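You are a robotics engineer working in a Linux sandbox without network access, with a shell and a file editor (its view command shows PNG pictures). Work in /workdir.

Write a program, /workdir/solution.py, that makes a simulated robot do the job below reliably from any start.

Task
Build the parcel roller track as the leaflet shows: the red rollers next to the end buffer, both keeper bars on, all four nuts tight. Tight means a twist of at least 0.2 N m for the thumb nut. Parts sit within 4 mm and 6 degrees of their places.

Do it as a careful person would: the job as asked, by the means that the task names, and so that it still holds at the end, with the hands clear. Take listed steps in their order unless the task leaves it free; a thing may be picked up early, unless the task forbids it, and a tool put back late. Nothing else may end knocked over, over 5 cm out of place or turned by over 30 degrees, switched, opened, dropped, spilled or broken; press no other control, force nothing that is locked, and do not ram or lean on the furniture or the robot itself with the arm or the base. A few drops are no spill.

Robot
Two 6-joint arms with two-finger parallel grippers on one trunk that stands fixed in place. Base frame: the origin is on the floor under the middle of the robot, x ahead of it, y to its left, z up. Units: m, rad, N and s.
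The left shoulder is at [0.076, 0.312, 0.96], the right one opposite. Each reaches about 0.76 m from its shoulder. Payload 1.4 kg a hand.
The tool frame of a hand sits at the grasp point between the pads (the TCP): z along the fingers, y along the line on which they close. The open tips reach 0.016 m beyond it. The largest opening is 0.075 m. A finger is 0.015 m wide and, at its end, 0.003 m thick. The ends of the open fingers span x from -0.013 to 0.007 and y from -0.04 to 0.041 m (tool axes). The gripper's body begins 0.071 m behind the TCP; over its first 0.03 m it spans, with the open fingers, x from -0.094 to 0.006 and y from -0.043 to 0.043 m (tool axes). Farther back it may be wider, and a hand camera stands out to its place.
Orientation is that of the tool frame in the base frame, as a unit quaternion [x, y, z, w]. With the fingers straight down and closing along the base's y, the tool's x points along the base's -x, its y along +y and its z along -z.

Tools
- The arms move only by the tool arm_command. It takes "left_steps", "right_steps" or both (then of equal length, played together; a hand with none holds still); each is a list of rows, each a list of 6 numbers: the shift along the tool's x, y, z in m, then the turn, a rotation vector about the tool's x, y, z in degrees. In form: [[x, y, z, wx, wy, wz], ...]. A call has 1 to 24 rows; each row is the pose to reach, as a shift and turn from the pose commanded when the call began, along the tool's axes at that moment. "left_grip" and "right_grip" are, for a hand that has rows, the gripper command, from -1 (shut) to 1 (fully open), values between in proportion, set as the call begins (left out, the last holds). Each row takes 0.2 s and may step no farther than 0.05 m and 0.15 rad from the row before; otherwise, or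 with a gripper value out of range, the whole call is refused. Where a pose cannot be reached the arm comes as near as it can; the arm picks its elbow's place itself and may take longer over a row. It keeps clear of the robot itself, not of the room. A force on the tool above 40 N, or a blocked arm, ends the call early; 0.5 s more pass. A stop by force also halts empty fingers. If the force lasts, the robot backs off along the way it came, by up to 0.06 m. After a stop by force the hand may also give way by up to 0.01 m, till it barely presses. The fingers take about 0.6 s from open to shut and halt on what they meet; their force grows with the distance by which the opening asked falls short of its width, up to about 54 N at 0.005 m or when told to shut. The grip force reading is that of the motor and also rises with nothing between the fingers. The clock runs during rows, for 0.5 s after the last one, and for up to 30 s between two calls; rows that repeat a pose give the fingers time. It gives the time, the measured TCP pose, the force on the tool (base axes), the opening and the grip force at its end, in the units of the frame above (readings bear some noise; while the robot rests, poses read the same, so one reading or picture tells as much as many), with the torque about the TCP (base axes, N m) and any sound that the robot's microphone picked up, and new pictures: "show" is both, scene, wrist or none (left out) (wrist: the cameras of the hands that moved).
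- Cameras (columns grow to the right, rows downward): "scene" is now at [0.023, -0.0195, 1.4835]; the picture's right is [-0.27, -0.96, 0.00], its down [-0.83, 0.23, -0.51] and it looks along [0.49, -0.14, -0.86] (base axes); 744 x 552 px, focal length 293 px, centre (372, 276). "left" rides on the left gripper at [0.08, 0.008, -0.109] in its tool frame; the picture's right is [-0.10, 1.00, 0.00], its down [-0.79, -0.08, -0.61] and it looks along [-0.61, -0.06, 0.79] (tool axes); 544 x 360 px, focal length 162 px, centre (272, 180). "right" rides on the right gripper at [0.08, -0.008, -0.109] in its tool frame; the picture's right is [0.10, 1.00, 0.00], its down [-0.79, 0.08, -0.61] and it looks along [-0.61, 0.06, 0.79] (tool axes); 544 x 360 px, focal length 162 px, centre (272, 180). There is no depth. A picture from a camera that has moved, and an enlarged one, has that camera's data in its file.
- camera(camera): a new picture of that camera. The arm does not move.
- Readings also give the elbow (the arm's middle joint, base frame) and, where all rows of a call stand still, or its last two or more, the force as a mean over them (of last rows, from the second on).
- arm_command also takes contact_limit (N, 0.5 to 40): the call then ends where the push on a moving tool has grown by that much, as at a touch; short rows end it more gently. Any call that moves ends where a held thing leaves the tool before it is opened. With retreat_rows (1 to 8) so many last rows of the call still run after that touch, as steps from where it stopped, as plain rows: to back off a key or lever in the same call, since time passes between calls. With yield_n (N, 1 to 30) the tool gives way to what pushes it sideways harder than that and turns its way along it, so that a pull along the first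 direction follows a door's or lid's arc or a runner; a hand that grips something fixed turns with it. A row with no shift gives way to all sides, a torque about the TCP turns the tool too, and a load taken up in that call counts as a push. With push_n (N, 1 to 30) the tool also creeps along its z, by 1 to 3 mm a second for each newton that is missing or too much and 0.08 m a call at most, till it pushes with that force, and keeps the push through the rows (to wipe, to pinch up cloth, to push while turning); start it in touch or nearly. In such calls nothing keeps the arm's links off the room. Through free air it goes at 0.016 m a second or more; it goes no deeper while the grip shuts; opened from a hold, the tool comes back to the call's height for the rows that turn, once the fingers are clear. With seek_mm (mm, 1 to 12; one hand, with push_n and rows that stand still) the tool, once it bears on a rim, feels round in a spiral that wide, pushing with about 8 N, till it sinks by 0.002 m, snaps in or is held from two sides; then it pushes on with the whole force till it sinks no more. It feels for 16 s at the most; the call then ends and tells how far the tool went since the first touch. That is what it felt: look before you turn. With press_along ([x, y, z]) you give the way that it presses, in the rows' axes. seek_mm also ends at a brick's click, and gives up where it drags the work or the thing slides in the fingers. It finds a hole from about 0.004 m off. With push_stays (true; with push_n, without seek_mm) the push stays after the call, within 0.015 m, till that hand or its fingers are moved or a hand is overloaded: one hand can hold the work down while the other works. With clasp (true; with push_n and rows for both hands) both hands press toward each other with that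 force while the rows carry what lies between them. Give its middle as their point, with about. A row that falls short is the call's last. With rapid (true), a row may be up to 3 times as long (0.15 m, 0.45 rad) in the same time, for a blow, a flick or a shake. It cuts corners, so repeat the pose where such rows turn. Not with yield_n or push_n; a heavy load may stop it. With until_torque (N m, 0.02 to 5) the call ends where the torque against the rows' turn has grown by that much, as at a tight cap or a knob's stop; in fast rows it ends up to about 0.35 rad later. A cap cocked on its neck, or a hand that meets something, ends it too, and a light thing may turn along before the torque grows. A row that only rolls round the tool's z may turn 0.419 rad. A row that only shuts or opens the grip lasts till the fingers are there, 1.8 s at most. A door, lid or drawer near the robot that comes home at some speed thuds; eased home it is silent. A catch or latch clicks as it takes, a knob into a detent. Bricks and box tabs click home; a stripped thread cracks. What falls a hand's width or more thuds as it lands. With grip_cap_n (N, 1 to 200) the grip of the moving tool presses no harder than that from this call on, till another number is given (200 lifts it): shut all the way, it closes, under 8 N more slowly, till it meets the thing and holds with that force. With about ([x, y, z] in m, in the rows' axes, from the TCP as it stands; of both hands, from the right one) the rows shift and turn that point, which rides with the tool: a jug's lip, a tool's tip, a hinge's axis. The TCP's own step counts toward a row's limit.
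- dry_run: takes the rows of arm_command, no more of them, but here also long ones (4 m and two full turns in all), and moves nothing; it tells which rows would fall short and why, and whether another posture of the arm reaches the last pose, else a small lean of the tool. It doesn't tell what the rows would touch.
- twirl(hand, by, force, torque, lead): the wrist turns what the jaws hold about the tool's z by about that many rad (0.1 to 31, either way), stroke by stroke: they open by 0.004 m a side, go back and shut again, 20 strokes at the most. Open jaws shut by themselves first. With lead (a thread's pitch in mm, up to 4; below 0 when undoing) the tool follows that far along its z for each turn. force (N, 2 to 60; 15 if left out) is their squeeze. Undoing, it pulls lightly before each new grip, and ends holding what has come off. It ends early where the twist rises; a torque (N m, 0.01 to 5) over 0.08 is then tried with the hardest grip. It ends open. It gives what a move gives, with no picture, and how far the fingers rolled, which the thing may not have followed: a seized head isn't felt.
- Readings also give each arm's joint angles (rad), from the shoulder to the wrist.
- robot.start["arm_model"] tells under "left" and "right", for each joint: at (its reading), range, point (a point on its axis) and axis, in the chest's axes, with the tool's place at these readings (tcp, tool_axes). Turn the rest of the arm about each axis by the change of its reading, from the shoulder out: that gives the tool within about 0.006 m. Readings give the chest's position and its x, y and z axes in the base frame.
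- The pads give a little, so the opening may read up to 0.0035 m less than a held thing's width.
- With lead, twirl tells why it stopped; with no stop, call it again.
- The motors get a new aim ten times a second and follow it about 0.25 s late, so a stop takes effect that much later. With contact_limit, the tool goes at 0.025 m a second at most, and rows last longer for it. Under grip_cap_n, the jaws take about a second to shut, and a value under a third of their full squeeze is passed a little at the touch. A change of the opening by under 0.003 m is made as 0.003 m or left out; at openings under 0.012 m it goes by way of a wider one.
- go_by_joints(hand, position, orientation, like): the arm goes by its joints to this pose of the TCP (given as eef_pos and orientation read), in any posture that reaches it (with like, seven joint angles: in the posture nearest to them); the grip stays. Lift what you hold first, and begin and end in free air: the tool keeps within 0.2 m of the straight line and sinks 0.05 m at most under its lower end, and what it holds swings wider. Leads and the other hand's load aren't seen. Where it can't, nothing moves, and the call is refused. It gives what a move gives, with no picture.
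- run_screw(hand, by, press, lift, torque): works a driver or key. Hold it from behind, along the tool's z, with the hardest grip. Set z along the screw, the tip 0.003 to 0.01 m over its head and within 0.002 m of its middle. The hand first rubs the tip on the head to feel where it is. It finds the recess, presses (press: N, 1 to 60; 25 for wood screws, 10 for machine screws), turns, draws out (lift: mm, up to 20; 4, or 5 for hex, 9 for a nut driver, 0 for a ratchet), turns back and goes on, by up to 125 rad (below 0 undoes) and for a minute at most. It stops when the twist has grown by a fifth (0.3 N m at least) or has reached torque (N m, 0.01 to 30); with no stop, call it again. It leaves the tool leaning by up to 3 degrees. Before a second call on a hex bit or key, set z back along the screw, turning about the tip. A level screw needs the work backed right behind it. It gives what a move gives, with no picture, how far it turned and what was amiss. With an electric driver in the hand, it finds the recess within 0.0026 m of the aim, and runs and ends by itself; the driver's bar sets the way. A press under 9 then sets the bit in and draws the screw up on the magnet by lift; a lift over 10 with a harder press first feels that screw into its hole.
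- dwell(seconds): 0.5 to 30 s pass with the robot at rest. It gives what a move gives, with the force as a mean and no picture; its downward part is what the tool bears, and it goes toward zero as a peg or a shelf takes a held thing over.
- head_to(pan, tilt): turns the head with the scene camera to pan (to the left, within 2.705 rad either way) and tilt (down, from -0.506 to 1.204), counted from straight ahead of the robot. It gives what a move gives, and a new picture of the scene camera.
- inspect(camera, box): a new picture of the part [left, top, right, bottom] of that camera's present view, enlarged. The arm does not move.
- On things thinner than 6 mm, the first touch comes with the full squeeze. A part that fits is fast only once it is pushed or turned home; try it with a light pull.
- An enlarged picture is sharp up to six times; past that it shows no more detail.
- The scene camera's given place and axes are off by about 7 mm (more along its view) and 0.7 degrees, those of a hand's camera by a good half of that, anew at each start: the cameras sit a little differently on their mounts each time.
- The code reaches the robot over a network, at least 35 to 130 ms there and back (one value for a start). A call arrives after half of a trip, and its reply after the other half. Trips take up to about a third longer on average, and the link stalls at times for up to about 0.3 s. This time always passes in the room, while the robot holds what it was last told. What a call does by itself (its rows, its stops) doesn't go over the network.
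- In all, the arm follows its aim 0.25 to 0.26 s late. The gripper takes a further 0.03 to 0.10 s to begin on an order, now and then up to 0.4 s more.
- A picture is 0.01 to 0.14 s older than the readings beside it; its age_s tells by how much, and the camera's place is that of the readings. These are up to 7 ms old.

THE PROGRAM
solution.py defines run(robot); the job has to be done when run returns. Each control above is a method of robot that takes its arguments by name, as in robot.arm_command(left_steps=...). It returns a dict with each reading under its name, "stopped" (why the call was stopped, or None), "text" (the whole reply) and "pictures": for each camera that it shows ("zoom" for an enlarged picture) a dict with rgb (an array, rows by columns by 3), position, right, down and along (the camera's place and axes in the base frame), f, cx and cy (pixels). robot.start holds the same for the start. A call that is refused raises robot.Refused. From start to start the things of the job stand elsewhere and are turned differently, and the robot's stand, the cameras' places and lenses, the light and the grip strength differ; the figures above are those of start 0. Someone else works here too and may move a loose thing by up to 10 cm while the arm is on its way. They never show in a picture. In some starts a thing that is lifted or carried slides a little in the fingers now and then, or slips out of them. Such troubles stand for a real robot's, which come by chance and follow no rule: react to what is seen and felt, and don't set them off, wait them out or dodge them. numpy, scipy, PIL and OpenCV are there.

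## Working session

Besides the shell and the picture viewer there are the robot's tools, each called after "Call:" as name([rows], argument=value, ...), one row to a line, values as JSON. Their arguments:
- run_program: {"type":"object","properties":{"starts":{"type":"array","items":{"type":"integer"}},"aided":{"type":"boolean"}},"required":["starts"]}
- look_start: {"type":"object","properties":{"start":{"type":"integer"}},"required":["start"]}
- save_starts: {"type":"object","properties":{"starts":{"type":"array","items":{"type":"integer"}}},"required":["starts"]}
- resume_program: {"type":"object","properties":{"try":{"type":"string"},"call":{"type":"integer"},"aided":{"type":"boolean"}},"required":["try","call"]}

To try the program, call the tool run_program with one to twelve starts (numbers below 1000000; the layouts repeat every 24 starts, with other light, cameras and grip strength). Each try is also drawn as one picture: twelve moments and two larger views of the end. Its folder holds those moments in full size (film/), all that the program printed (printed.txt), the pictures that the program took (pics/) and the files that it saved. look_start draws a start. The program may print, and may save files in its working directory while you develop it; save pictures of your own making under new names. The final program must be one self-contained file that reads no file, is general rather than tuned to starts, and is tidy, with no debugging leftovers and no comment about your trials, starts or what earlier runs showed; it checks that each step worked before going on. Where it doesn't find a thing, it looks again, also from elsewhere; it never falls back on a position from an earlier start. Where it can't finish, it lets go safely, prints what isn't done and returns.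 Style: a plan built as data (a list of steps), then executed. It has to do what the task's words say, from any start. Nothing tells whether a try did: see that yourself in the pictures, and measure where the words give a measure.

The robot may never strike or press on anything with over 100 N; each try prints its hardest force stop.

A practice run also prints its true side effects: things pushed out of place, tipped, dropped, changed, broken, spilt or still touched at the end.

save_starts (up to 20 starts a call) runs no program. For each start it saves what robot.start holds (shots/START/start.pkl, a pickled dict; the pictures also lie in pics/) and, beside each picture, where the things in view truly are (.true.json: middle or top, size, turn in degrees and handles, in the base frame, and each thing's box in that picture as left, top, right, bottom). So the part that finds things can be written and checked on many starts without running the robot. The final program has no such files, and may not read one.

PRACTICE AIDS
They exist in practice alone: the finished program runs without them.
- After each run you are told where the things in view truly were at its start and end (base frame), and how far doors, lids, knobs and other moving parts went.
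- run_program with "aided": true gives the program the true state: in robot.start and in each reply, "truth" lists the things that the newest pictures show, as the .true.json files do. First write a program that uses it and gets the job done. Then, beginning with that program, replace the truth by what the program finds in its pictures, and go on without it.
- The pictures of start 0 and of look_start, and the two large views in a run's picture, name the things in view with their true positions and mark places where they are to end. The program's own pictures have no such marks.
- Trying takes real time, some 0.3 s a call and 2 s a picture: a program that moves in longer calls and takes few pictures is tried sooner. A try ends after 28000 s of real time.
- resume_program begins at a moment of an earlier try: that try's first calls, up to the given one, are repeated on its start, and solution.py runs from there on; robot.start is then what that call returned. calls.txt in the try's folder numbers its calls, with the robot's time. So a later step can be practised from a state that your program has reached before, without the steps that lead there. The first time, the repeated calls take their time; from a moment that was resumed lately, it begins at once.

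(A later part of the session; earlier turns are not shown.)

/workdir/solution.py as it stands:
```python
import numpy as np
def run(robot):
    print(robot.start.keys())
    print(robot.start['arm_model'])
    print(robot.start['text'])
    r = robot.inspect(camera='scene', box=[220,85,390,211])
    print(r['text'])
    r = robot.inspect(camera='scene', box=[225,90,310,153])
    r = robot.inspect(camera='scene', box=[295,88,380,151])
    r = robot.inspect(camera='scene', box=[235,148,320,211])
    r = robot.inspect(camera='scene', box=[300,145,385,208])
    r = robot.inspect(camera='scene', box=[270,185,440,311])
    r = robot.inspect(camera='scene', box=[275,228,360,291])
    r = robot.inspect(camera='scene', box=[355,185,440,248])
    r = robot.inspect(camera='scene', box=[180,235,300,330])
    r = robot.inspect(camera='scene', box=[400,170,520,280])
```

View /tmp/m.png

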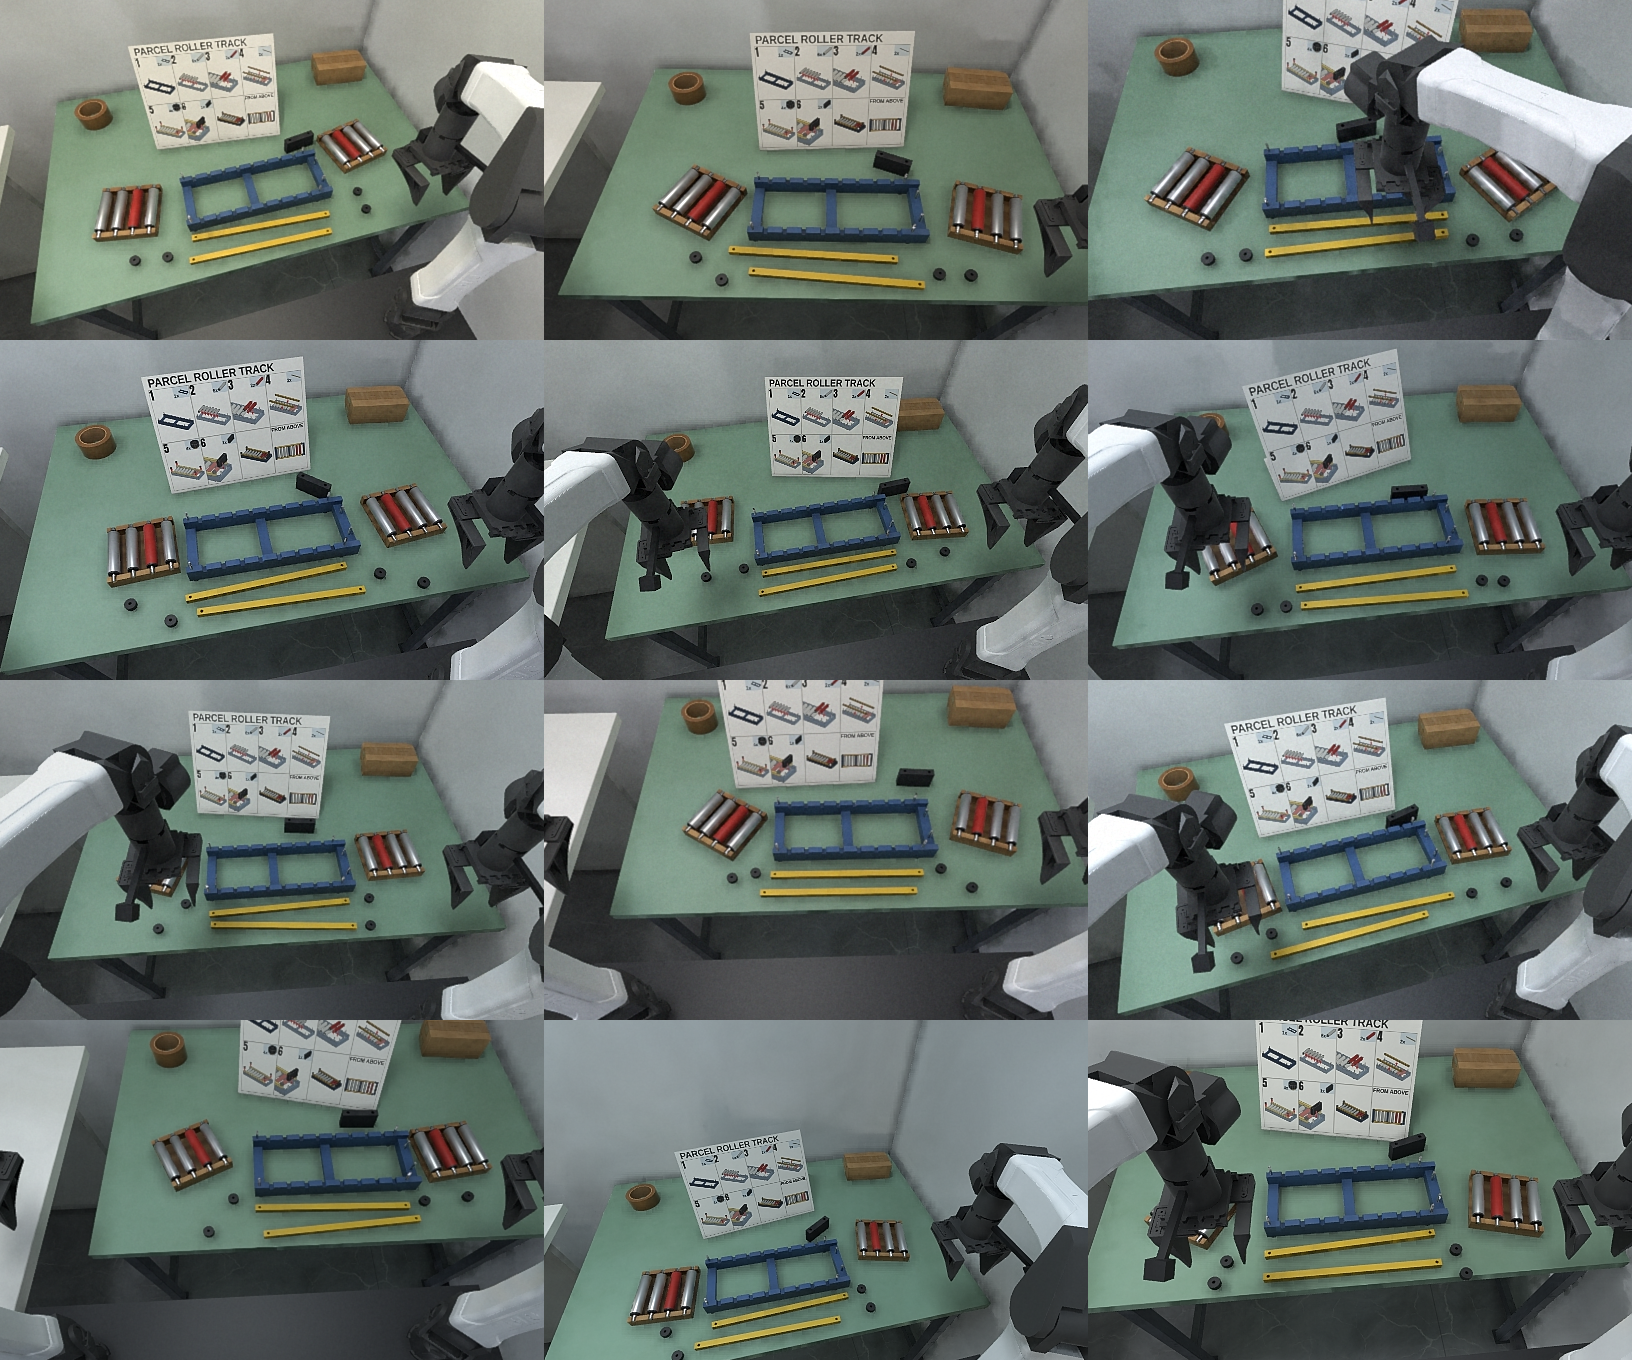

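```bash
cd /workdir; cat > /tmp/m.py <<'EOF'
import pickle, numpy as np, json
for s in range(12):
    T={}
    for c in ['scene','left','right']:
        for t in json.load(open(f'shots/{s}/pics/000_{c}.true.json'))['things']:
            T[(t['name'],tuple(t['centre']))]=t
    print('start',s)
    for nm in ['steel roller','brake roller','keeper bar','end buffer','thumb nut']:
        print('  ',nm,[(tuple(t['centre']),t['yaw']) for k,t in T.items() if k[0]==nm][:4], [t['size'] for k,t in T.items() if k[0]==nm][:1])
    print('  other',[(k) for k in T if k[0] not in ['steel roller','brake roller','keeper bar','end buffer','thumb nut']])
EOF
python3 /tmp/m.py; pip list 2>/dev/null; which gcc g++ cc
```

```text
start 0
   steel roller [((0.572, 0.327, 0.765), -100.0), ((0.564, 0.283, 0.765), -100.0), ((0.549, 0.194, 0.765), -100.0), ((0.611, -0.401, 0.765), -77.0)] [[0.028, 0.028, 0.164]]
   brake roller [((0.556, 0.239, 0.765), -100.0), ((0.622, -0.445, 0.765), -77.0)] [[0.028, 0.028, 0.164]]
   keeper bar [((0.353, -0.084, 0.748), -93.0), ((0.412, -0.099, 0.748), -94.0)] [[0.396, 0.016, 0.016]]
   end buffer [((0.677, -0.297, 0.765), -171.0)] [[0.022, 0.1, 0.05]]
   thumb nut [((0.389, 0.169, 0.749), -17.0), ((0.402, 0.253, 0.749), -78.0), ((0.447, -0.409, 0.749), -70.0), ((0.382, -0.408, 0.749), -25.0)] [[0.027, 0.027, 0.018]]
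  other [('pen tray', (0.02, 0.686, 0.854))]
start 1
   steel roller [((0.593, 0.346, 0.765), -117.0), ((0.573, 0.306, 0.765), -117.0), ((0.531, 0.227, 0.765), -117.0), ((0.548, -0.374, 0.765), -107.0)] [[0.028, 0.028, 0.164]]
   brake roller [((0.552, 0.267, 0.765), -117.0), ((0.536, -0.418, 0.765), -107.0)] [[0.028, 0.028, 0.164]]
   keeper bar [((0.354, -0.056, 0.748), -94.0), ((0.413, -0.003, 0.748), -93.0)] [[0.396, 0.016, 0.016]]
   end buffer [((0.688, -0.217, 0.765), 158.0)] [[0.022, 0.1, 0.05]]
   thumb nut [((0.346, 0.2, 0.749), 107.0), ((0.401, 0.269, 0.749), 10.0), ((0.367, -0.292, 0.749), -52.0), ((0.365, -0.364, 0.749), -110.0)] [[0.027, 0.027, 0.018]]
  other [('roller rest', (0.529, -0.438, 0.754))]
start 2
   steel roller [((0.58, 0.366, 0.765), -120.0), ((0.558, 0.327, 0.765), -120.0), ((0.513, 0.249, 0.765), -120.0), ((0.467, -0.366, 0.765), -60.0)] [[0.028, 0.028, 0.164]]
   brake roller [((0.535, 0.288, 0.765), -120.0), ((0.49, -0.405, 0.765), -60.0)] [[0.028, 0.028, 0.164]]
   keeper bar [((0.367, -0.047, 0.748), -89.0), ((0.417, -0.056, 0.748), -91.0)] [[0.396, 0.016, 0.016]]
   end buffer [((0.674, -0.075, 0.765), -170.0)] [[0.022, 0.1, 0.05]]
   thumb nut [((0.363, 0.191, 0.749), 156.0), ((0.362, 0.27, 0.749), 88.0), ((0.348, -0.295, 0.749), 71.0), ((0.35, -0.393, 0.749), -159.0)] [[0.027, 0.027, 0.018]]
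  other [('track frame', (0.535, -0.062, 0.777))]
start 3
   steel roller [((0.555, 0.28, 0.765), -86.0), ((0.558, 0.235, 0.765), -86.0), ((0.564, 0.145, 0.765), -86.0), ((0.541, -0.417, 0.765), -84.0)] [[0.028, 0.028, 0.164]]
   brake roller [((0.561, 0.19, 0.765), -86.0), ((0.546, -0.461, 0.765), -84.0)] [[0.028, 0.028, 0.164]]
   keeper bar [((0.355, -0.109, 0.748), -92.0), ((0.411, -0.085, 0.748), -87.0)] [[0.396, 0.016, 0.016]]
   end buffer [((0.684, -0.266, 0.765), -42.0)] [[0.022, 0.1, 0.05]]
   thumb nut [((0.353, 0.148, 0.749), -34.0), ((0.411, 0.238, 0.749), -30.0), ((0.383, -0.358, 0.749), -167.0), ((0.338, -0.452, 0.749), -140.0)] [[0.027, 0.027, 0.018]]
  other [('roller rest', (0.548, -0.483, 0.754))]
start 4
   steel roller [((0.643, 0.319, 0.765), -93.0), ((0.641, 0.274, 0.765), -93.0), ((0.637, 0.184, 0.765), -93.0), ((0.538, -0.397, 0.765), -96.0)] [[0.028, 0.028, 0.164]]
   brake roller [((0.639, 0.229, 0.765), -93.0), ((0.533, -0.442, 0.765), -96.0)] [[0.028, 0.028, 0.164]]
   keeper bar [((0.367, -0.095, 0.748), -88.0), ((0.42, -0.109, 0.748), -90.0)] [[0.396, 0.016, 0.016]]
   end buffer [((0.654, -0.372, 0.765), -175.0)] [[0.022, 0.1, 0.05]]
   thumb nut [((0.446, 0.14, 0.749), 135.0), ((0.438, 0.247, 0.749), -96.0), ((0.376, -0.339, 0.749), -1.0), ((0.395, -0.449, 0.749), -5.0)] [[0.027, 0.027, 0.018]]
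  other [('roller rest', (0.531, -0.463, 0.754))]
start 5
   steel roller [((0.515, 0.314, 0.765), -66.0), ((0.533, 0.273, 0.765), -66.0), ((0.569, 0.191, 0.765), -66.0), ((0.523, -0.393, 0.765), -95.0)] [[0.028, 0.028, 0.164]]
   brake roller [((0.551, 0.232, 0.765), -66.0), ((0.519, -0.438, 0.765), -95.0)] [[0.028, 0.028, 0.164]]
   keeper bar [((0.343, -0.112, 0.748), -92.0), ((0.401, -0.102, 0.748), -89.0)] [[0.396, 0.016, 0.016]]
   end buffer [((0.648, -0.228, 0.765), -2.0)] [[0.022, 0.1, 0.05]]
   thumb nut [((0.353, 0.12, 0.749), 102.0), ((0.354, 0.187, 0.749), -147.0), ((0.364, -0.354, 0.749), 54.0), ((0.356, -0.407, 0.749), 1.0)] [[0.027, 0.027, 0.018]]
  other [('roller rest', (0.542, 0.252, 0.754))]
start 6
   steel roller [((0.6, 0.372, 0.765), -109.0), ((0.585, 0.33, 0.765), -109.0), ((0.556, 0.245, 0.765), -109.0), ((0.572, -0.344, 0.765), -88.0)] [[0.028, 0.028, 0.164]]
   brake roller [((0.571, 0.287, 0.765), -109.0), ((0.573, -0.389, 0.765), -88.0)] [[0.028, 0.028, 0.164]]
   keeper bar [((0.356, -0.062, 0.748), -95.0), ((0.412, -0.058, 0.748), -88.0)] [[0.396, 0.016, 0.016]]
   end buffer [((0.703, -0.146, 0.765), -6.0)] [[0.022, 0.1, 0.05]]
   thumb nut [((0.442, 0.208, 0.749), -86.0), ((0.37, 0.277, 0.749), -139.0), ((0.424, -0.315, 0.749), 51.0), ((0.339, -0.298, 0.749), -133.0)] [[0.027, 0.027, 0.018]]
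  other [('roller rest', (0.574, -0.41, 0.754))]
start 7
   steel roller [((0.608, 0.296, 0.765), -123.0), ((0.583, 0.259, 0.765), -123.0), ((0.534, 0.183, 0.765), -123.0), ((0.581, -0.426, 0.765), -111.0)] [[0.028, 0.028, 0.164]]
   brake roller [((0.559, 0.221, 0.765), -123.0), ((0.565, -0.469, 0.765), -111.0)] [[0.028, 0.028, 0.164]]
   keeper bar [((0.354, -0.064, 0.748), -91.0), ((0.405, -0.089, 0.748), -91.0)] [[0.396, 0.016, 0.016]]
   end buffer [((0.714, -0.31, 0.765), 175.0)] [[0.022, 0.1, 0.05]]
   thumb nut [((0.413, 0.148, 0.749), -28.0), ((0.4, 0.208, 0.749), 19.0), ((0.413, -0.336, 0.749), -46.0), ((0.356, -0.404, 0.749), 15.0)] [[0.027, 0.027, 0.018]]
  other [('pen tray', (0.02, 0.686, 0.854))]
start 8
   steel roller [((0.519, 0.231, 0.765), -81.0), ((0.526, 0.187, 0.765), -81.0), ((0.54, 0.098, 0.765), -81.0), ((0.557, -0.435, 0.765), -95.0)] [[0.028, 0.028, 0.164]]
   brake roller [((0.533, 0.142, 0.765), -81.0), ((0.553, -0.48, 0.765), -95.0)] [[0.028, 0.028, 0.164]]
   keeper bar [((0.346, -0.087, 0.748), -90.0), ((0.39, -0.172, 0.748), -93.0)] [[0.396, 0.016, 0.016]]
   end buffer [((0.659, -0.325, 0.765), 14.0)] [[0.022, 0.1, 0.05]]
   thumb nut [((0.401, 0.102, 0.749), 115.0), ((0.362, 0.19, 0.749), -5.0), ((0.371, -0.417, 0.749), 22.0), ((0.376, -0.519, 0.749), 37.0)] [[0.027, 0.027, 0.018]]
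  other [('roller rest', (0.53, 0.164, 0.754))]
start 9
   steel roller [((0.559, 0.232, 0.765), -64.0), ((0.579, 0.191, 0.765), -64.0), ((0.618, 0.11, 0.765), -64.0), ((0.557, -0.475, 0.765), -82.0)] [[0.028, 0.028, 0.164]]
   brake roller [((0.598, 0.151, 0.765), -64.0), ((0.564, -0.519, 0.765), -82.0)] [[0.028, 0.028, 0.164]]
   keeper bar [((0.351, -0.214, 0.748), -87.0), ((0.407, -0.196, 0.748), -92.0)] [[0.396, 0.016, 0.016]]
   end buffer [((0.683, -0.304, 0.765), 177.0)] [[0.022, 0.1, 0.05]]
   thumb nut [((0.443, 0.057, 0.749), 124.0), ((0.353, 0.118, 0.749), 38.0), ((0.413, -0.436, 0.749), -163.0), ((0.421, -0.553, 0.749), -8.0)] [[0.027, 0.027, 0.018]]
  other [('pen tray', (0.02, 0.586, 0.854))]
start 10
   steel roller [((0.542, 0.386, 0.765), -94.0), ((0.538, 0.342, 0.765), -94.0), ((0.532, 0.252, 0.765), -94.0), ((0.624, -0.323, 0.765), -104.0)] [[0.028, 0.028, 0.164]]
   brake roller [((0.535, 0.297, 0.765), -94.0), ((0.613, -0.367, 0.765), -104.0)] [[0.028, 0.028, 0.164]]
   keeper bar [((0.357, 0.029, 0.748), -91.0), ((0.416, -0.013, 0.748), -88.0)] [[0.396, 0.016, 0.016]]
   end buffer [((0.692, -0.178, 0.765), -146.0)] [[0.022, 0.1, 0.05]]
   thumb nut [((0.343, 0.269, 0.749), -44.0), ((0.415, 0.307, 0.749), 15.0), ((0.369, -0.265, 0.749), -112.0), ((0.433, -0.259, 0.749), 9.0)] [[0.027, 0.027, 0.018]]
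  other [('roller rest', (0.608, -0.388, 0.754))]
start 11
   steel roller [((0.626, 0.383, 0.765), -119.0), ((0.605, 0.344, 0.765), -119.0), ((0.561, 0.265, 0.765), -119.0), ((0.562, -0.368, 0.765), -105.0)] [[0.028, 0.028, 0.164]]
   brake roller [((0.583, 0.304, 0.765), -119.0), ((0.55, -0.411, 0.765), -105.0)] [[0.028, 0.028, 0.164]]
   keeper bar [((0.393, -0.043, 0.748), -90.0), ((0.462, -0.044, 0.748), -87.0)] [[0.396, 0.016, 0.016]]
   end buffer [((0.745, -0.22, 0.765), -162.0)] [[0.022, 0.1, 0.05]]
   thumb nut [((0.439, 0.237, 0.749), -13.0), ((0.388, 0.259, 0.749), 73.0), ((0.423, -0.281, 0.749), -46.0), ((0.36, -0.29, 0.749), -167.0)] [[0.027, 0.027, 0.018]]
  other [('roller rest', (0.545, -0.432, 0.754))]which: no gcc in (/usr/local/sbin:/usr/local/bin:/usr/sbin:/usr/bin:/sbin:/bin)
which: no g++ in (/usr/local/sbin:/usr/local/bin:/usr/sbin:/usr/bin:/sbin:/bin)
which: no cc in (/usr/local/sbin:/usr/local/bin:/usr/sbin:/usr/bin:/sbin:/bin)
```

```bash
cd /workdir; grep -o '{"name": "track frame[^}]*}' shots/*/pics/*.true.json; grep -o '{"name": "roller rest[^}]*}' shots/*/pics/*.true.json | head -30; python3 -c "
import numpy, scipy, cv2, PIL; print(numpy.__version__, scipy.__version__, cv2.__version__, PIL.__version__)
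try:
  import matplotlib; print('mpl')
except Exception as e: print(e)
"; python3 - <<'EOF'
import json,glob
for f in sorted(glob.glob('/workdir/shots/*/pics/*.true.json')):
    t=json.load(open(f))['things']
    print(f,len(t),set(x['name'] for x in t)-{'steel roller','brake roller','keeper bar','thumb nut','end buffer'})
EOF
```

```text
shots/2/pics/000_left.true.json:{"name": "track frame", "centre": [0.535, -0.062, 0.777], "size": [0.428, 0.17, 0.074], "yaw": -90.0, "tilt": 0, "foot_top_z": [0.74, 0.814], "box": [18, 190, 180, 241]}
shots/2/pics/000_right.true.json:{"name": "track frame", "centre": [0.535, -0.062, 0.777], "size": [0.428, 0.17, 0.074], "yaw": -90.0, "tilt": 0, "foot_top_z": [0.74, 0.814], "box": [189, 163, 372, 222]}
shots/2/pics/000_scene.true.json:{"name": "track frame", "centre": [0.535, -0.062, 0.777], "size": [0.428, 0.17, 0.074], "yaw": -90.0, "tilt": 0, "foot_top_z": [0.74, 0.814], "box": [274, 195, 468, 279]}
shots/1/pics/000_left.true.json:{"name": "roller rest", "centre": [0.529, -0.438, 0.754], "size": [0.168, 0.166, 0.028], "yaw": -107.0, "tilt": 0, "foot_top_z": [0.74, 0.768], "box": [0, 226, 38, 265]}
shots/1/pics/000_right.true.json:{"name": "roller rest", "centre": [0.529, -0.438, 0.754], "size": [0.168, 0.166, 0.028], "yaw": -107.0, "tilt": 0, "foot_top_z": [0.74, 0.768], "box": [221, 167, 301, 232]}
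shots/1/pics/000_scene.true.json:{"name": "roller rest", "centre": [0.529, -0.438, 0.754], "size": [0.168, 0.166, 0.028], "yaw": -107.0, "tilt": 0, "foot_top_z": [0.74, 0.768], "box": [503, 240, 579, 315]}
shots/10/pics/000_left.true.json:{"name": "roller rest", "centre": [0.608, -0.388, 0.754], "size": [0.168, 0.166, 0.028], "yaw": -104.0, "tilt": 0, "foot_top_z": [0.74, 0.768], "box": [0, 250, 75, 281]}
shots/10/pics/000_right.true.json:{"name": "roller rest", "centre": [0.608, -0.388, 0.754], "size": [0.168, 0.166, 0.028], "yaw": -104.0, "tilt": 0, "foot_top_z": [0.74, 0.768], "box": [241, 184, 308, 236]}
shots/10/pics/000_scene.true.json:{"name": "roller rest", "centre": [0.608, -0.388, 0.754], "size": [0.168, 0.166, 0.028], "yaw": -104.0, "tilt": 0, "foot_top_z": [0.74, 0.768], "box": [411, 259, 466, 302]}
shots/11/pics/000_left.true.json:{"name": "roller rest", "centre": [0.545, -0.432, 0.754], "size": [0.168, 0.166, 0.028], "yaw": -105.0, "tilt": 0, "foot_top_z": [0.74, 0.768], "box": [45, 184, 135, 232]}
shots/11/pics/000_right.true.json:{"name": "roller rest", "centre": [0.545, -0.432, 0.754], "size": [0.168, 0.166, 0.028], "yaw": -105.0, "tilt": 0, "foot_top_z": [0.74, 0.768], "box": [229, 176, 304, 235]}
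shots/11/pics/000_scene.true.json:{"name": "roller rest", "centre": [0.545, -0.432, 0.754], "size": [0.168, 0.166, 0.028], "yaw": -105.0, "tilt": 0, "foot_top_z": [0.74, 0.768], "box": [480, 210, 556, 278]}
shots/3/pics/000_left.true.json:{"name": "roller rest", "centre": [0.548, -0.483, 0.754], "size": [0.168, 0.166, 0.028], "yaw": -84.0, "tilt": 0, "foot_top_z": [0.74, 0.768], "box": [0, 224, 50, 263]}
shots/3/pics/000_right.true.json:{"name": "roller rest", "centre": [0.548, -0.483, 0.754], "size": [0.168, 0.166, 0.028], "yaw": -84.0, "tilt": 0, "foot_top_z": [0.74, 0.768], "box": [229, 182, 290, 230]}
shots/3/pics/000_scene.true.json:{"name": "roller rest", "centre": [0.548, -0.483, 0.754], "size": [0.168, 0.166, 0.028], "yaw": -84.0, "tilt": 0, "foot_top_z": [0.74, 0.768], "box": [460, 203, 547, 268]}
shots/4/pics/000_left.true.json:{"name": "roller rest", "centre": [0.531, -0.463, 0.754], "size": [0.168, 0.166, 0.028], "yaw": -96.0, "tilt": 0, "foot_top_z": [0.74, 0.768], "box": [0, 164, 84, 218]}
shots/4/pics/000_right.true.json:{"name": "roller rest", "centre": [0.531, -0.463, 0.754], "size": [0.168, 0.166, 0.028], "yaw": -96.0, "tilt": 0, "foot_top_z": [0.74, 0.768], "box": [229, 177, 293, 228]}
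shots/4/pics/000_scene.true.json:{"name": "roller rest", "centre": [0.531, -0.463, 0.754], "size": [0.168, 0.166, 0.028], "yaw": -96.0, "tilt": 0, "foot_top_z": [0.74, 0.768], "box": [456, 211, 525, 261]}
shots/5/pics/000_left.true.json:{"name": "roller rest", "centre": [0.542, 0.252, 0.754], "size": [0.168, 0.166, 0.028], "yaw": -66.0, "tilt": 0, "foot_top_z": [0.74, 0.768], "box": [251, 138, 328, 215]}
shots/5/pics/000_right.true.json:{"name": "roller rest", "centre": [0.542, 0.252, 0.754], "size": [0.168, 0.166, 0.028], "yaw": -66.0, "tilt": 0, "foot_top_z": [0.74, 0.768], "box": [443, 201, 544, 246]}
shots/5/pics/000_scene.true.json:{"name": "roller rest", "centre": [0.542, 0.252, 0.754], "size": [0.168, 0.166, 0.028], "yaw": -66.0, "tilt": 0, "foot_top_z": [0.74, 0.768], "box": [221, 227, 290, 306]}
shots/6/pics/000_left.true.json:{"name": "roller rest", "centre": [0.574, -0.41, 0.754], "size": [0.168, 0.166, 0.028], "yaw": -88.0, "tilt": 0, "foot_top_z": [0.74, 0.768], "box": [71, 184, 154, 228]}
shots/6/pics/000_right.true.json:{"name": "roller rest", "centre": [0.574, -0.41, 0.754], "size": [0.168, 0.166, 0.028], "yaw": -88.0, "tilt": 0, "foot_top_z": [0.74, 0.768], "box": [242, 187, 307, 234]}
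shots/6/pics/000_scene.true.json:{"name": "roller rest", "centre": [0.574, -0.41, 0.754], "size": [0.168, 0.166, 0.028], "yaw": -88.0, "tilt": 0, "foot_top_z": [0.74, 0.768], "box": [454, 209, 525, 261]}
shots/8/pics/000_left.true.json:{"name": "roller rest", "centre": [0.53, 0.164, 0.754], "size": [0.168, 0.166, 0.028], "yaw": -81.0, "tilt": 0, "foot_top_z": [0.74, 0.768], "box": [249, 157, 320, 218]}
shots/8/pics/000_right.true.json:{"name": "roller rest", "centre": [0.53, 0.164, 0.754], "size": [0.168, 0.166, 0.028], "yaw": -81.0, "tilt": 0, "foot_top_z": [0.74, 0.768], "box": [411, 212, 503, 251]}
shots/8/pics/000_scene.true.json:{"name": "roller rest", "centre": [0.53, 0.164, 0.754], "size": [0.168, 0.166, 0.028], "yaw": -81.0, "tilt": 0, "foot_top_z": [0.74, 0.768], "box": [224, 238, 295, 317]}
2.3.5 1.16.1 4.12.0 12.3.0
No module named 'matplotlib'
/workdir/shots/0/pics/000_left.true.json 16 {'pen tray'}
/workdir/shots/0/pics/000_right.true.json 16 {'pen tray'}
/workdir/shots/0/pics/000_scene.true.json 16 {'pen tray'}
/workdir/shots/1/pics/000_left.true.json 16 {'roller rest'}
/workdir/shots/1/pics/000_right.true.json 16 {'roller rest'}
/workdir/shots/1/pics/000_scene.true.json 16 {'roller rest'}
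/workdir/shots/10/pics/000_left.true.json 16 {'roller rest'}
/workdir/shots/10/pics/000_right.true.json 16 {'roller rest'}
/workdir/shots/10/pics/000_scene.true.json 16 {'roller rest'}
/workdir/shots/11/pics/000_left.true.json 16 {'roller rest'}
/workdir/shots/11/pics/000_right.true.json 16 {'roller rest'}
/workdir/shots/11/pics/000_scene.true.json 16 {'roller rest'}
/workdir/shots/2/pics/000_left.true.json 16 {'track frame'}
/workdir/shots/2/pics/000_right.true.json 16 {'track frame'}
/workdir/shots/2/pics/000_scene.true.json 16 {'track frame'}
/workdir/shots/3/pics/000_left.true.json 16 {'roller rest'}
/workdir/shots/3/pics/000_right.true.json 16 {'roller rest'}
/workdir/shots/3/pics/000_scene.true.json 16 {'roller rest'}
/workdir/shots/4/pics/000_left.true.json 16 {'roller rest'}
/workdir/shots/4/pics/000_right.true.json 16 {'roller rest'}
/workdir/shots/4/pics/000_scene.true.json 16 {'roller rest'}
/workdir/shots/5/pics/000_left.true.json 16 {'roller rest'}
/workdir/shots/5/pics/000_right.true.json 16 {'roller rest'}
/workdir/shots/5/pics/000_scene.true.json 16 {'roller rest'}
/workdir/shots/6/pics/000_left.true.json 16 {'roller rest'}
/workdir/shots/6/pics/000_right.true.json 16 {'roller rest'}
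/workdir/shots/6/pics/000_scene.true.json 16 {'roller rest'}
/workdir/shots/7/pics/000_left.true.json 16 {'pen tray'}
/workdir/shots/7/pics/000_right.true.json 16 {'pen tray'}
/workdir/shots/7/pics/000_scene.true.json 16 {'pen tray'}
/workdir/shots/8/pics/000_left.true.json 16 {'roller rest'}
/workdir/shots/8/pics/000_right.true.json 16 {'roller rest'}
/workdir/shots/8/pics/000_scene.true.json 16 {'roller rest'}
/workdir/shots/9/pics/000_left.true.json 16 {'pen tray'}
/workdir/shots/9/pics/000_right.true.json 16 {'pen tray'}
/workdir/shots/9/pics/000_scene.true.json 16 {'pen tray'}
```

Call:
look_start(start=2)

```text
time: 0.0
left_eef_pos: [0.2354, 0.4945, 0.9708]
left_orientation: [0.0, 1.0, 0.007, -0.006]
left_force: [0.0, -0.7, -0.4]
left_torque: [0.02, 0.04, -0.01]
left_opening: 0.075
left_finger_force: 0.1
left_joint angles: [-0.714, 0.079, 0.0, 1.782, 1.279, 1.59, -0.714]
left_elbow: [0.0911, 0.3269, 1.2229]
right_eef_pos: [0.3103, -0.1113, 0.9709]
right_orientation: [-0.002, 1.0, -0.004, -0.012]
right_force: [0.0, -1.3, -0.7]
right_torque: [0.02, 0.0, 0.0]
right_opening: 0.075
right_finger_force: 0.0
right_joint angles: [0.567, 0.321, 0.0, 1.491, 1.354, 1.566, 0.565]
right_elbow: [0.1471, -0.2439, 1.211]
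chest position: [-0.0, -0.0001, 0.96]
chest axes: [[1.0, 0.0, 0.0], [0.0, 1.0, 0.0], [0.0, 0.0, 1.0]]
head pan, tilt: [-0.105, 1.068]
pictures: runs/003_start2/pics/000_scene.png, runs/003_start2/pics/000_right.png, runs/003_start2/pics/000_left.png
```

View /workdir/runs/003_start2/pics/000_right.png

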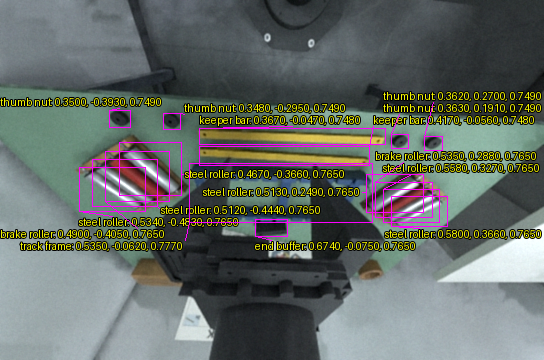

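```bash
cd /workdir; python3 - <<'EOF'
import pickle
from PIL import Image
d=pickle.load(open('shots/2/start.pkl','rb'))
im=Image.fromarray(d['pictures']['right']['rgb']).resize((1632,1080),Image.LANCZOS); im.save('/tmp/a.png')
EOF
```

```text
(no output)
```

View /tmp/a.png

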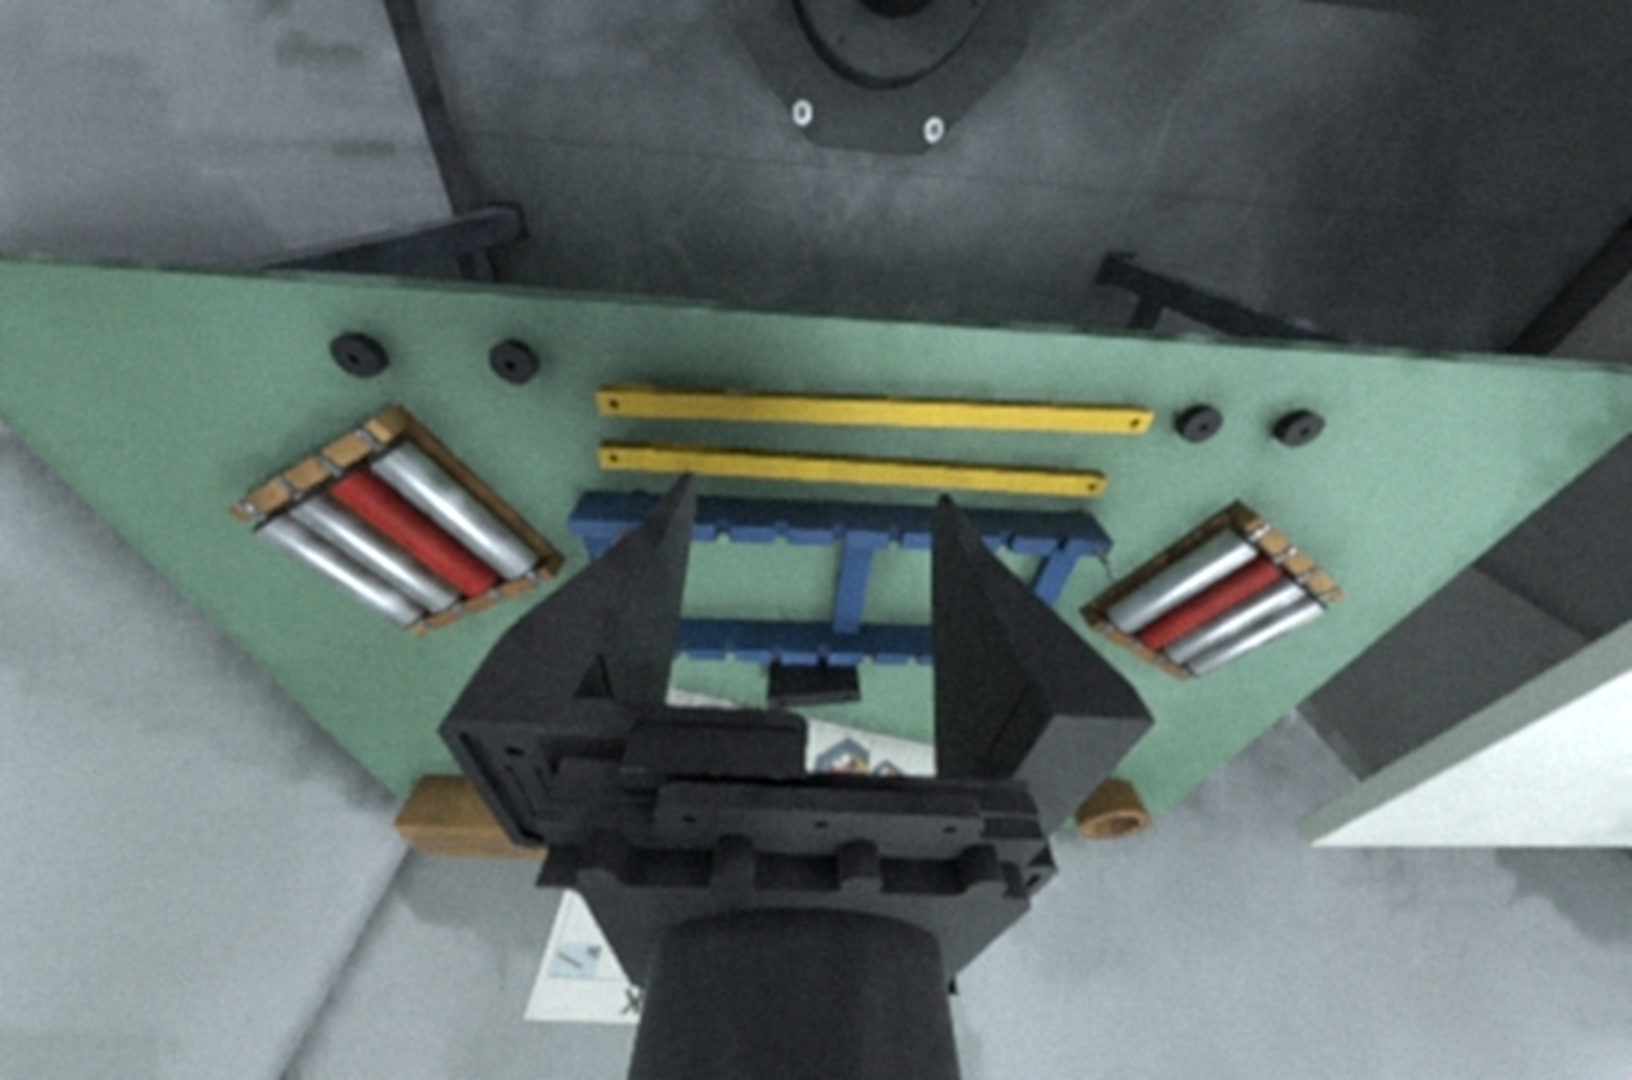

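```bash
mkdir -p /workdir/dev; cd /workdir/dev; cat > kin0.py <<'EOF'
import pickle, numpy as np
from scipy.spatial.transform import Rotation as Rot
from scipy.optimize import least_squares
np.set_printoptions(precision=4,suppress=True,linewidth=160)
d=pickle.load(open('../shots/0/start.pkl','rb'))
class Arm:
    def __init__(s,m,chest):
        s.at=np.array(m['at']); s.rng=np.array(m['range']); s.pt=np.array(m['point'])+chest; s.ax=np.array(m['axis'])
        s.tcp=np.array(m['tcp'])+chest; s.R=np.array(m['tool_axes']).T
        s.idx=[0,1,3,4,5,6]
    def fk(s,q,pts=False):
        R=np.eye(3); t=np.zeros(3); P=[];A=[]
        for k,i in enumerate(s.idx):
            a=s.ax[i]/np.linalg.norm(s.ax[i])
            P.append(R@s.pt[i]+t);A.append(R@a)
            Ri=Rot.from_rotvec(a*(q[k]-s.at[i])).as_matrix()
            t=t+R@(s.pt[i]-Ri@s.pt[i]); R=R@Ri
        if pts: return R@s.tcp+t,R@s.R,np.array(P),np.array(A)
        return R@s.tcp+t,R@s.R
if __name__=='__main__':
  for h in ['left','right']:
    a=Arm(d['arm_model'][h],np.array(d['chest position']))
    for q in ([0,0,np.pi/2,np.pi/2,np.pi/2,0],[0,0,0,0,np.pi/2,0],[0,1.4,0.3,1.44,np.pi/2,0]):
        p,R,P,A=a.fk(q,True); print(h,q);print(p);print(R);print(np.c_[P,A])
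  for s in range(1,12):
    e=pickle.load(open(f'../shots/{s}/start.pkl','rb'))
    for h in ['left','right']:
        a=Arm(d['arm_model'][h],np.array(d['chest position']))
        q=np.array(e[h+'_joint angles'])[a.idx]
        p,R=a.fk(q); print(s,h,(p-e[h+'_eef_pos'])*1000, np.degrees((Rot.from_matrix(R)*Rot.from_quat(e[h+'_orientation']).inv()).as_rotvec()))
EOF
python3 kin0.py
```

```text
left [0, 0, 1.5707963267948966, 1.5707963267948966, 1.5707963267948966, 0]
[0.281  0.2999 1.0437]
[[-1.      0.0001 -0.0001]
 [ 0.0001  1.     -0.    ]
 [ 0.0001 -0.     -1.    ]]
[[ 0.06    0.3     0.9192  0.      0.     -1.    ]
 [ 0.08    0.3     0.9601  0.0001  1.      0.    ]
 [ 0.0801  0.3     1.2241  0.0001  1.      0.    ]
 [ 0.325   0.3     1.2841  0.0001  1.      0.    ]
 [ 0.3646  0.3     1.2101  1.     -0.0001 -0.0001]
 [ 0.325   0.3     1.1748  0.0001  0.      1.    ]]
left [0, 0, 0, 0, 1.5707963267948966, 0]
[0.0641 0.3    1.7094]
[[ 1.      0.      0.0001]
 [ 0.      1.     -0.    ]
 [-0.0001  0.      1.    ]]
[[ 0.06    0.3     0.9192  0.      0.     -1.    ]
 [ 0.08    0.3     0.9601  0.0001  1.      0.    ]
 [ 0.0801  0.3     1.2241  0.0001  1.      0.    ]
 [ 0.0201  0.3     1.469   0.0001  1.      0.    ]
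 [-0.0195  0.3     1.5431 -1.      0.      0.0001]
 [ 0.0201  0.3     1.5783 -0.0001  0.     -1.    ]]
left [0, 1.4, 0.3, 1.44, 1.5707963267948966, 0]
[0.5472 0.2999 0.7924]
[[-1.      0.0001  0.0015]
 [ 0.0001  1.     -0.    ]
 [-0.0015 -0.     -1.    ]]
[[ 0.06    0.3     0.9192  0.      0.     -1.    ]
 [ 0.08    0.3     0.9601  0.0001  1.      0.    ]
 [ 0.3402  0.3     1.0049  0.0001  1.      0.    ]
 [ 0.5908  0.3     1.0329  0.0001  1.      0.    ]
 [ 0.6305  0.3     0.9589  1.     -0.0001  0.0015]
 [ 0.591   0.3     0.9235 -0.0015  0.      1.    ]]
right [0, 0, 1.5707963267948966, 1.5707963267948966, 1.5707963267948966, 0]
[ 0.281  -0.3     1.0438]
[[-1.     -0.      0.    ]
 [ 0.      1.      0.0001]
 [-0.      0.0001 -1.    ]]
[[ 0.06   -0.3     0.9192  0.      0.      1.    ]
 [ 0.08   -0.2999  0.9601  0.0001  1.      0.    ]
 [ 0.0801 -0.3     1.2241  0.0001  1.      0.    ]
 [ 0.325  -0.3     1.2841  0.0001  1.     -0.    ]
 [ 0.3645 -0.3     1.2101 -1.      0.0001  0.    ]
 [ 0.325  -0.3     1.1747  0.      0.0001 -1.    ]]
right [0, 0, 0, 0, 1.5707963267948966, 0]
[ 0.0641 -0.3     1.7093]
[[ 1.      0.0002 -0.    ]
 [-0.0002  1.      0.0001]
 [ 0.     -0.0001  1.    ]]
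[[ 0.06   -0.3     0.9192  0.      0.      1.    ]
 [ 0.08   -0.2999  0.9601  0.0001  1.      0.    ]
 [ 0.0801 -0.3     1.2241  0.0001  1.      0.    ]
 [ 0.0201 -0.2999  1.4691  0.0001  1.     -0.    ]
 [-0.0194 -0.3     1.5431  1.     -0.0001 -0.    ]
 [ 0.0201 -0.3     1.5784 -0.      0.0001  1.    ]]
right [0, 1.4, 0.3, 1.44, 1.5707963267948966, 0]
[ 0.5472 -0.3     0.7925]
[[-1.     -0.      0.0016]
 [ 0.      1.      0.0001]
 [-0.0016  0.0001 -1.    ]]
[[ 0.06   -0.3     0.9192  0.      0.      1.    ]
 [ 0.08   -0.2999  0.9601  0.0001  1.      0.    ]
 [ 0.3402 -0.3     1.0049  0.0001  1.     -0.    ]
 [ 0.5908 -0.3     1.0328  0.0001  1.     -0.    ]
 [ 0.6304 -0.3     0.9589 -1.      0.0001 -0.0016]
 [ 0.591  -0.3001  0.9235  0.0016  0.0001 -1.    ]]
1 left [0.2109 0.1442 0.2264] [-0.0249 -0.0389 -0.0065]
1 right [ 0.1684 -0.2462  0.205 ] [-0.045  -0.1635 -0.0004]
2 left [ 0.0854 -0.1595  0.0468] [ 0.0844 -0.0318 -0.0071]
2 right [ 0.2501 -0.2838  0.253 ] [-0.0564 -0.0475 -0.1172]
3 left [ 0.2376 -0.2856  0.4378] [ 0.0364 -0.1359 -0.1204]
3 right [-0.3123 -0.1516  0.2108] [-0.0304 -0.1007 -0.1151]
4 left [-0.0283  0.0843 -0.2392] [ 0.0586  0.0271 -0.0076]
4 right [0.0059 0.047  0.287 ] [-0.0031 -0.0235 -0.002 ]
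5 left [0.4341 0.387  0.3298] [-0.0498 -0.0814 -0.0065]
5 right [-0.0334  0.0185 -0.2144] [0.0131 0.0045 0.0561]
6 left [ 0.2165 -0.081   0.0569] [ 0.0672  0.0093 -0.0643]
6 right [-0.4616 -0.2907  0.2335] [ 0.0142  0.0964 -0.002 ]
7 left [-0.0475 -0.1042  0.0967] [-0.0413 -0.047   0.1098]
7 right [ 0.1368 -0.268  -0.0971] [-0.0084  0.0332 -0.0024]
8 left [ 0.3016 -0.0401 -0.1842] [ 0.0607 -0.0513 -0.0646]
8 right [-0.0091 -0.1066  0.5531] [ 0.0005 -0.0644  0.1156]
9 left [ 0.1285  0.1265 -0.0522] [-0.0104  0.0316 -0.0607]
9 right [-0.3525  0.4301  0.0516] [-0.0461 -0.0419  0.1144]
10 left [0.0708 0.2321 0.4112] [0.0663 0.0336 0.0534]
10 right [ 0.0984 -0.2922 -0.0347] [ 0.0018 -0.0254 -0.0026]
11 left [ 0.2154 -0.0027  0.2191] [-0.0583 -0.0417 -0.0084]
11 right [ 0.0411  0.1012 -0.2427] [ 0.0666  0.0905 -0.001 ]
```

```bash
cd /workdir/dev; cat > base0.py <<'EOF'
import numpy as np, pickle, time
from scipy.spatial.transform import Rotation as Rot
np.set_printoptions(precision=4,suppress=True,linewidth=170)
def rv(v): return Rot.from_rotvec(v).as_matrix()
def logR(R): return Rot.from_matrix(R).as_rotvec()
def Rz(a): return rv([0,0,a])
DOWN=np.diag([-1.,1,-1])
def tool(yaw=0,lean=0,side=0):
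    """yaw deg about vertical; lean deg about closing axis (+: fingers point away from camera side); side about tool x"""
    return Rz(np.radians(yaw))@DOWN@rv([0,-np.radians(lean),0])@rv([np.radians(side),0,0])
class Bot:
    def __init__(s,robot):
        s.r=robot; s.last=robot.start; s.log=[]
        s.cmd={h:s.pose(h) for h in ('left','right')}
    def pose(s,h):
        return np.array(s.last[h+'_eef_pos']),Rot.from_quat(s.last[h+'_orientation']).as_matrix()
    def call(s,name,tag='',**k):
        r=getattr(s.r,name)(**k)
        if 'left_eef_pos' in r: s.last=r
        s.log.append(dict(name=name,tag=tag,args=k,reply=r,cmd=dict(s.cmd)))
        return r
    def rows(s,h,p,R,step=0.03,ang=0.12,hold=0):
        p0,R0=s.cmd[h]
        d=R0.T@(p-p0); w=logR(R0.T@R)
        n=int(max(1,np.ceil(np.linalg.norm(d)/step),np.ceil(np.linalg.norm(w)/ang)))
        return [list(np.r_[d*k/n,np.degrees(w)*k/n]) for k in list(range(1,n+1))+[n]*hold]
    def go(s,h,p,R=None,grip=None,step=0.03,ang=0.12,hold=0,tag='',quiet=False,**k):
        p=np.array(p,float)
        if R is None: R=s.cmd[h][1]
        while True:
            rows=s.rows(h,p,R,step,ang,hold); part=rows[:24]
            a={h+'_steps':part}
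            if grip is not None: a[h+'_grip']=grip
            p0,R0=s.cmd[h]; e=np.array(part[-1])
            s.cmd[h]=(p0+R0@e[:3],R0@rv(np.radians(e[3:])))
            r=s.call('arm_command',tag,**a,**k)
            if len(rows)<=24 or r['stopped']: break
        if not quiet: s.say(h,tag)
        return r
    def say(s,h,tag=''):
        pm,Rm=s.pose(h); pc,Rc=s.cmd[h]; r=s.last
        print(f"{r['time']:.1f} {tag} {h} p={pm} err_mm={np.round((pm-pc)*1000,1)} err_deg={np.round(np.degrees(logR(Rm@Rc.T)),2)} F={r[h+'_force']} T={r[h+'_torque']} open={r[h+'_opening']} ff={r[h+'_finger_force']} q={np.array(r[h+'_joint angles'])[[0,1,3,4,5,6]]} stop={r['stopped']}")
    def reach(s,h,p,R,n=2,**k):
        """move so that the reading gets to p,R"""
        for i in range(n):
            pm,Rm=s.pose(h); pc,Rc=s.cmd[h]
            r=s.go(h,pc+np.array(p)-pm,Rc@Rm.T@R,**k)
        return r
    def pic(s,cam,box=None,tag=''):
        if box is None: r=s.call('camera',tag,camera=cam); return r['pictures'][cam]
        r=s.call('inspect',tag,camera=cam,box=[int(b) for b in box]); return r['pictures']['zoom']
    def save(s,name='log.pkl'):
        pickle.dump(dict(start=s.r.start,log=s.log),open(name,'wb'))
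def proj(c,P):
    d=np.asarray(P,float)-np.array(c['position']); z=d@np.array(c['along'])
    return np.stack([c['cx']+c['f']*(d@np.array(c['right']))/z,c['cy']+c['f']*(d@np.array(c['down']))/z],-1)
def box_at(c,P,zoom):
    u=proj(c,P); H,W=c['rgb'].shape[:2]; w,h=W/zoom,H/zoom
    l=np.clip(u[0]-w/2,0,W-w); t=np.clip(u[1]-h/2,0,H-h)
    return [l,t,l+w,t+h]
EOF
cat > e1.py <<'EOF'
def run(robot):
    b=Bot(robot)
    try:
        r=b.go('right',[0.25,-0.45,0.97],tool(),tag='aside'); print(r['text'])
        sc=b.pic('scene')
        for P in ([0.535,-0.062,0.77],): b.pic('scene',box_at(sc,P,3.3),tag='frame')
        for P in ([0.46,0.1,0.78],[0.46,-0.22,0.78],[0.6,0.1,0.78],[0.6,-0.22,0.78],[0.535,0.3,0.76],[0.5,-0.42,0.76],[0.39,0.17,0.75],[0.67,-0.075,0.76]):
            b.pic('scene',box_at(sc,P,6),tag='tile')
        for p,R in (([0.47,-0.2,0.86],tool(0,0)),([0.55,-0.2,0.86],tool(0,25)),([0.5,-0.26,0.86],tool(60,0)),([0.45,-0.1,0.86],tool(0,30)),([0.46,-0.41,0.83],tool(20,10))):
            b.reach('right',p,R,tag='view')
            w=b.pic('right'); b.pic('right',[136,40,408,220])
        b.go('right',[0.38,-0.35,0.9],tool(0,0),tag='up')
        for g in (0,-0.5,-1):
            b.go('right',[0.38,-0.35,0.9],tool(0,0),grip=g,hold=4,tag='grip'); b.pic('right',[181,110,363,230])
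        b.go('right',[0.38,-0.35,0.9],tool(0,0),grip=1,hold=4,tag='grip'); b.pic('right',[181,110,363,230])
        # small steps
        for ax in range(3):
            p=b.cmd['right'][0].copy()
            for d in (1,2,3,4,6,8,10,9,8,7,6,4,2,0,-2,-4,0):
                e=np.zeros(3); e[ax]=d/1000
                b.go('right',p+e,tag=f'ax{ax} {d}')
    finally:
        b.save()
EOF
cat base0.py e1.py > ../solution.py
```

```text
(no output)
```

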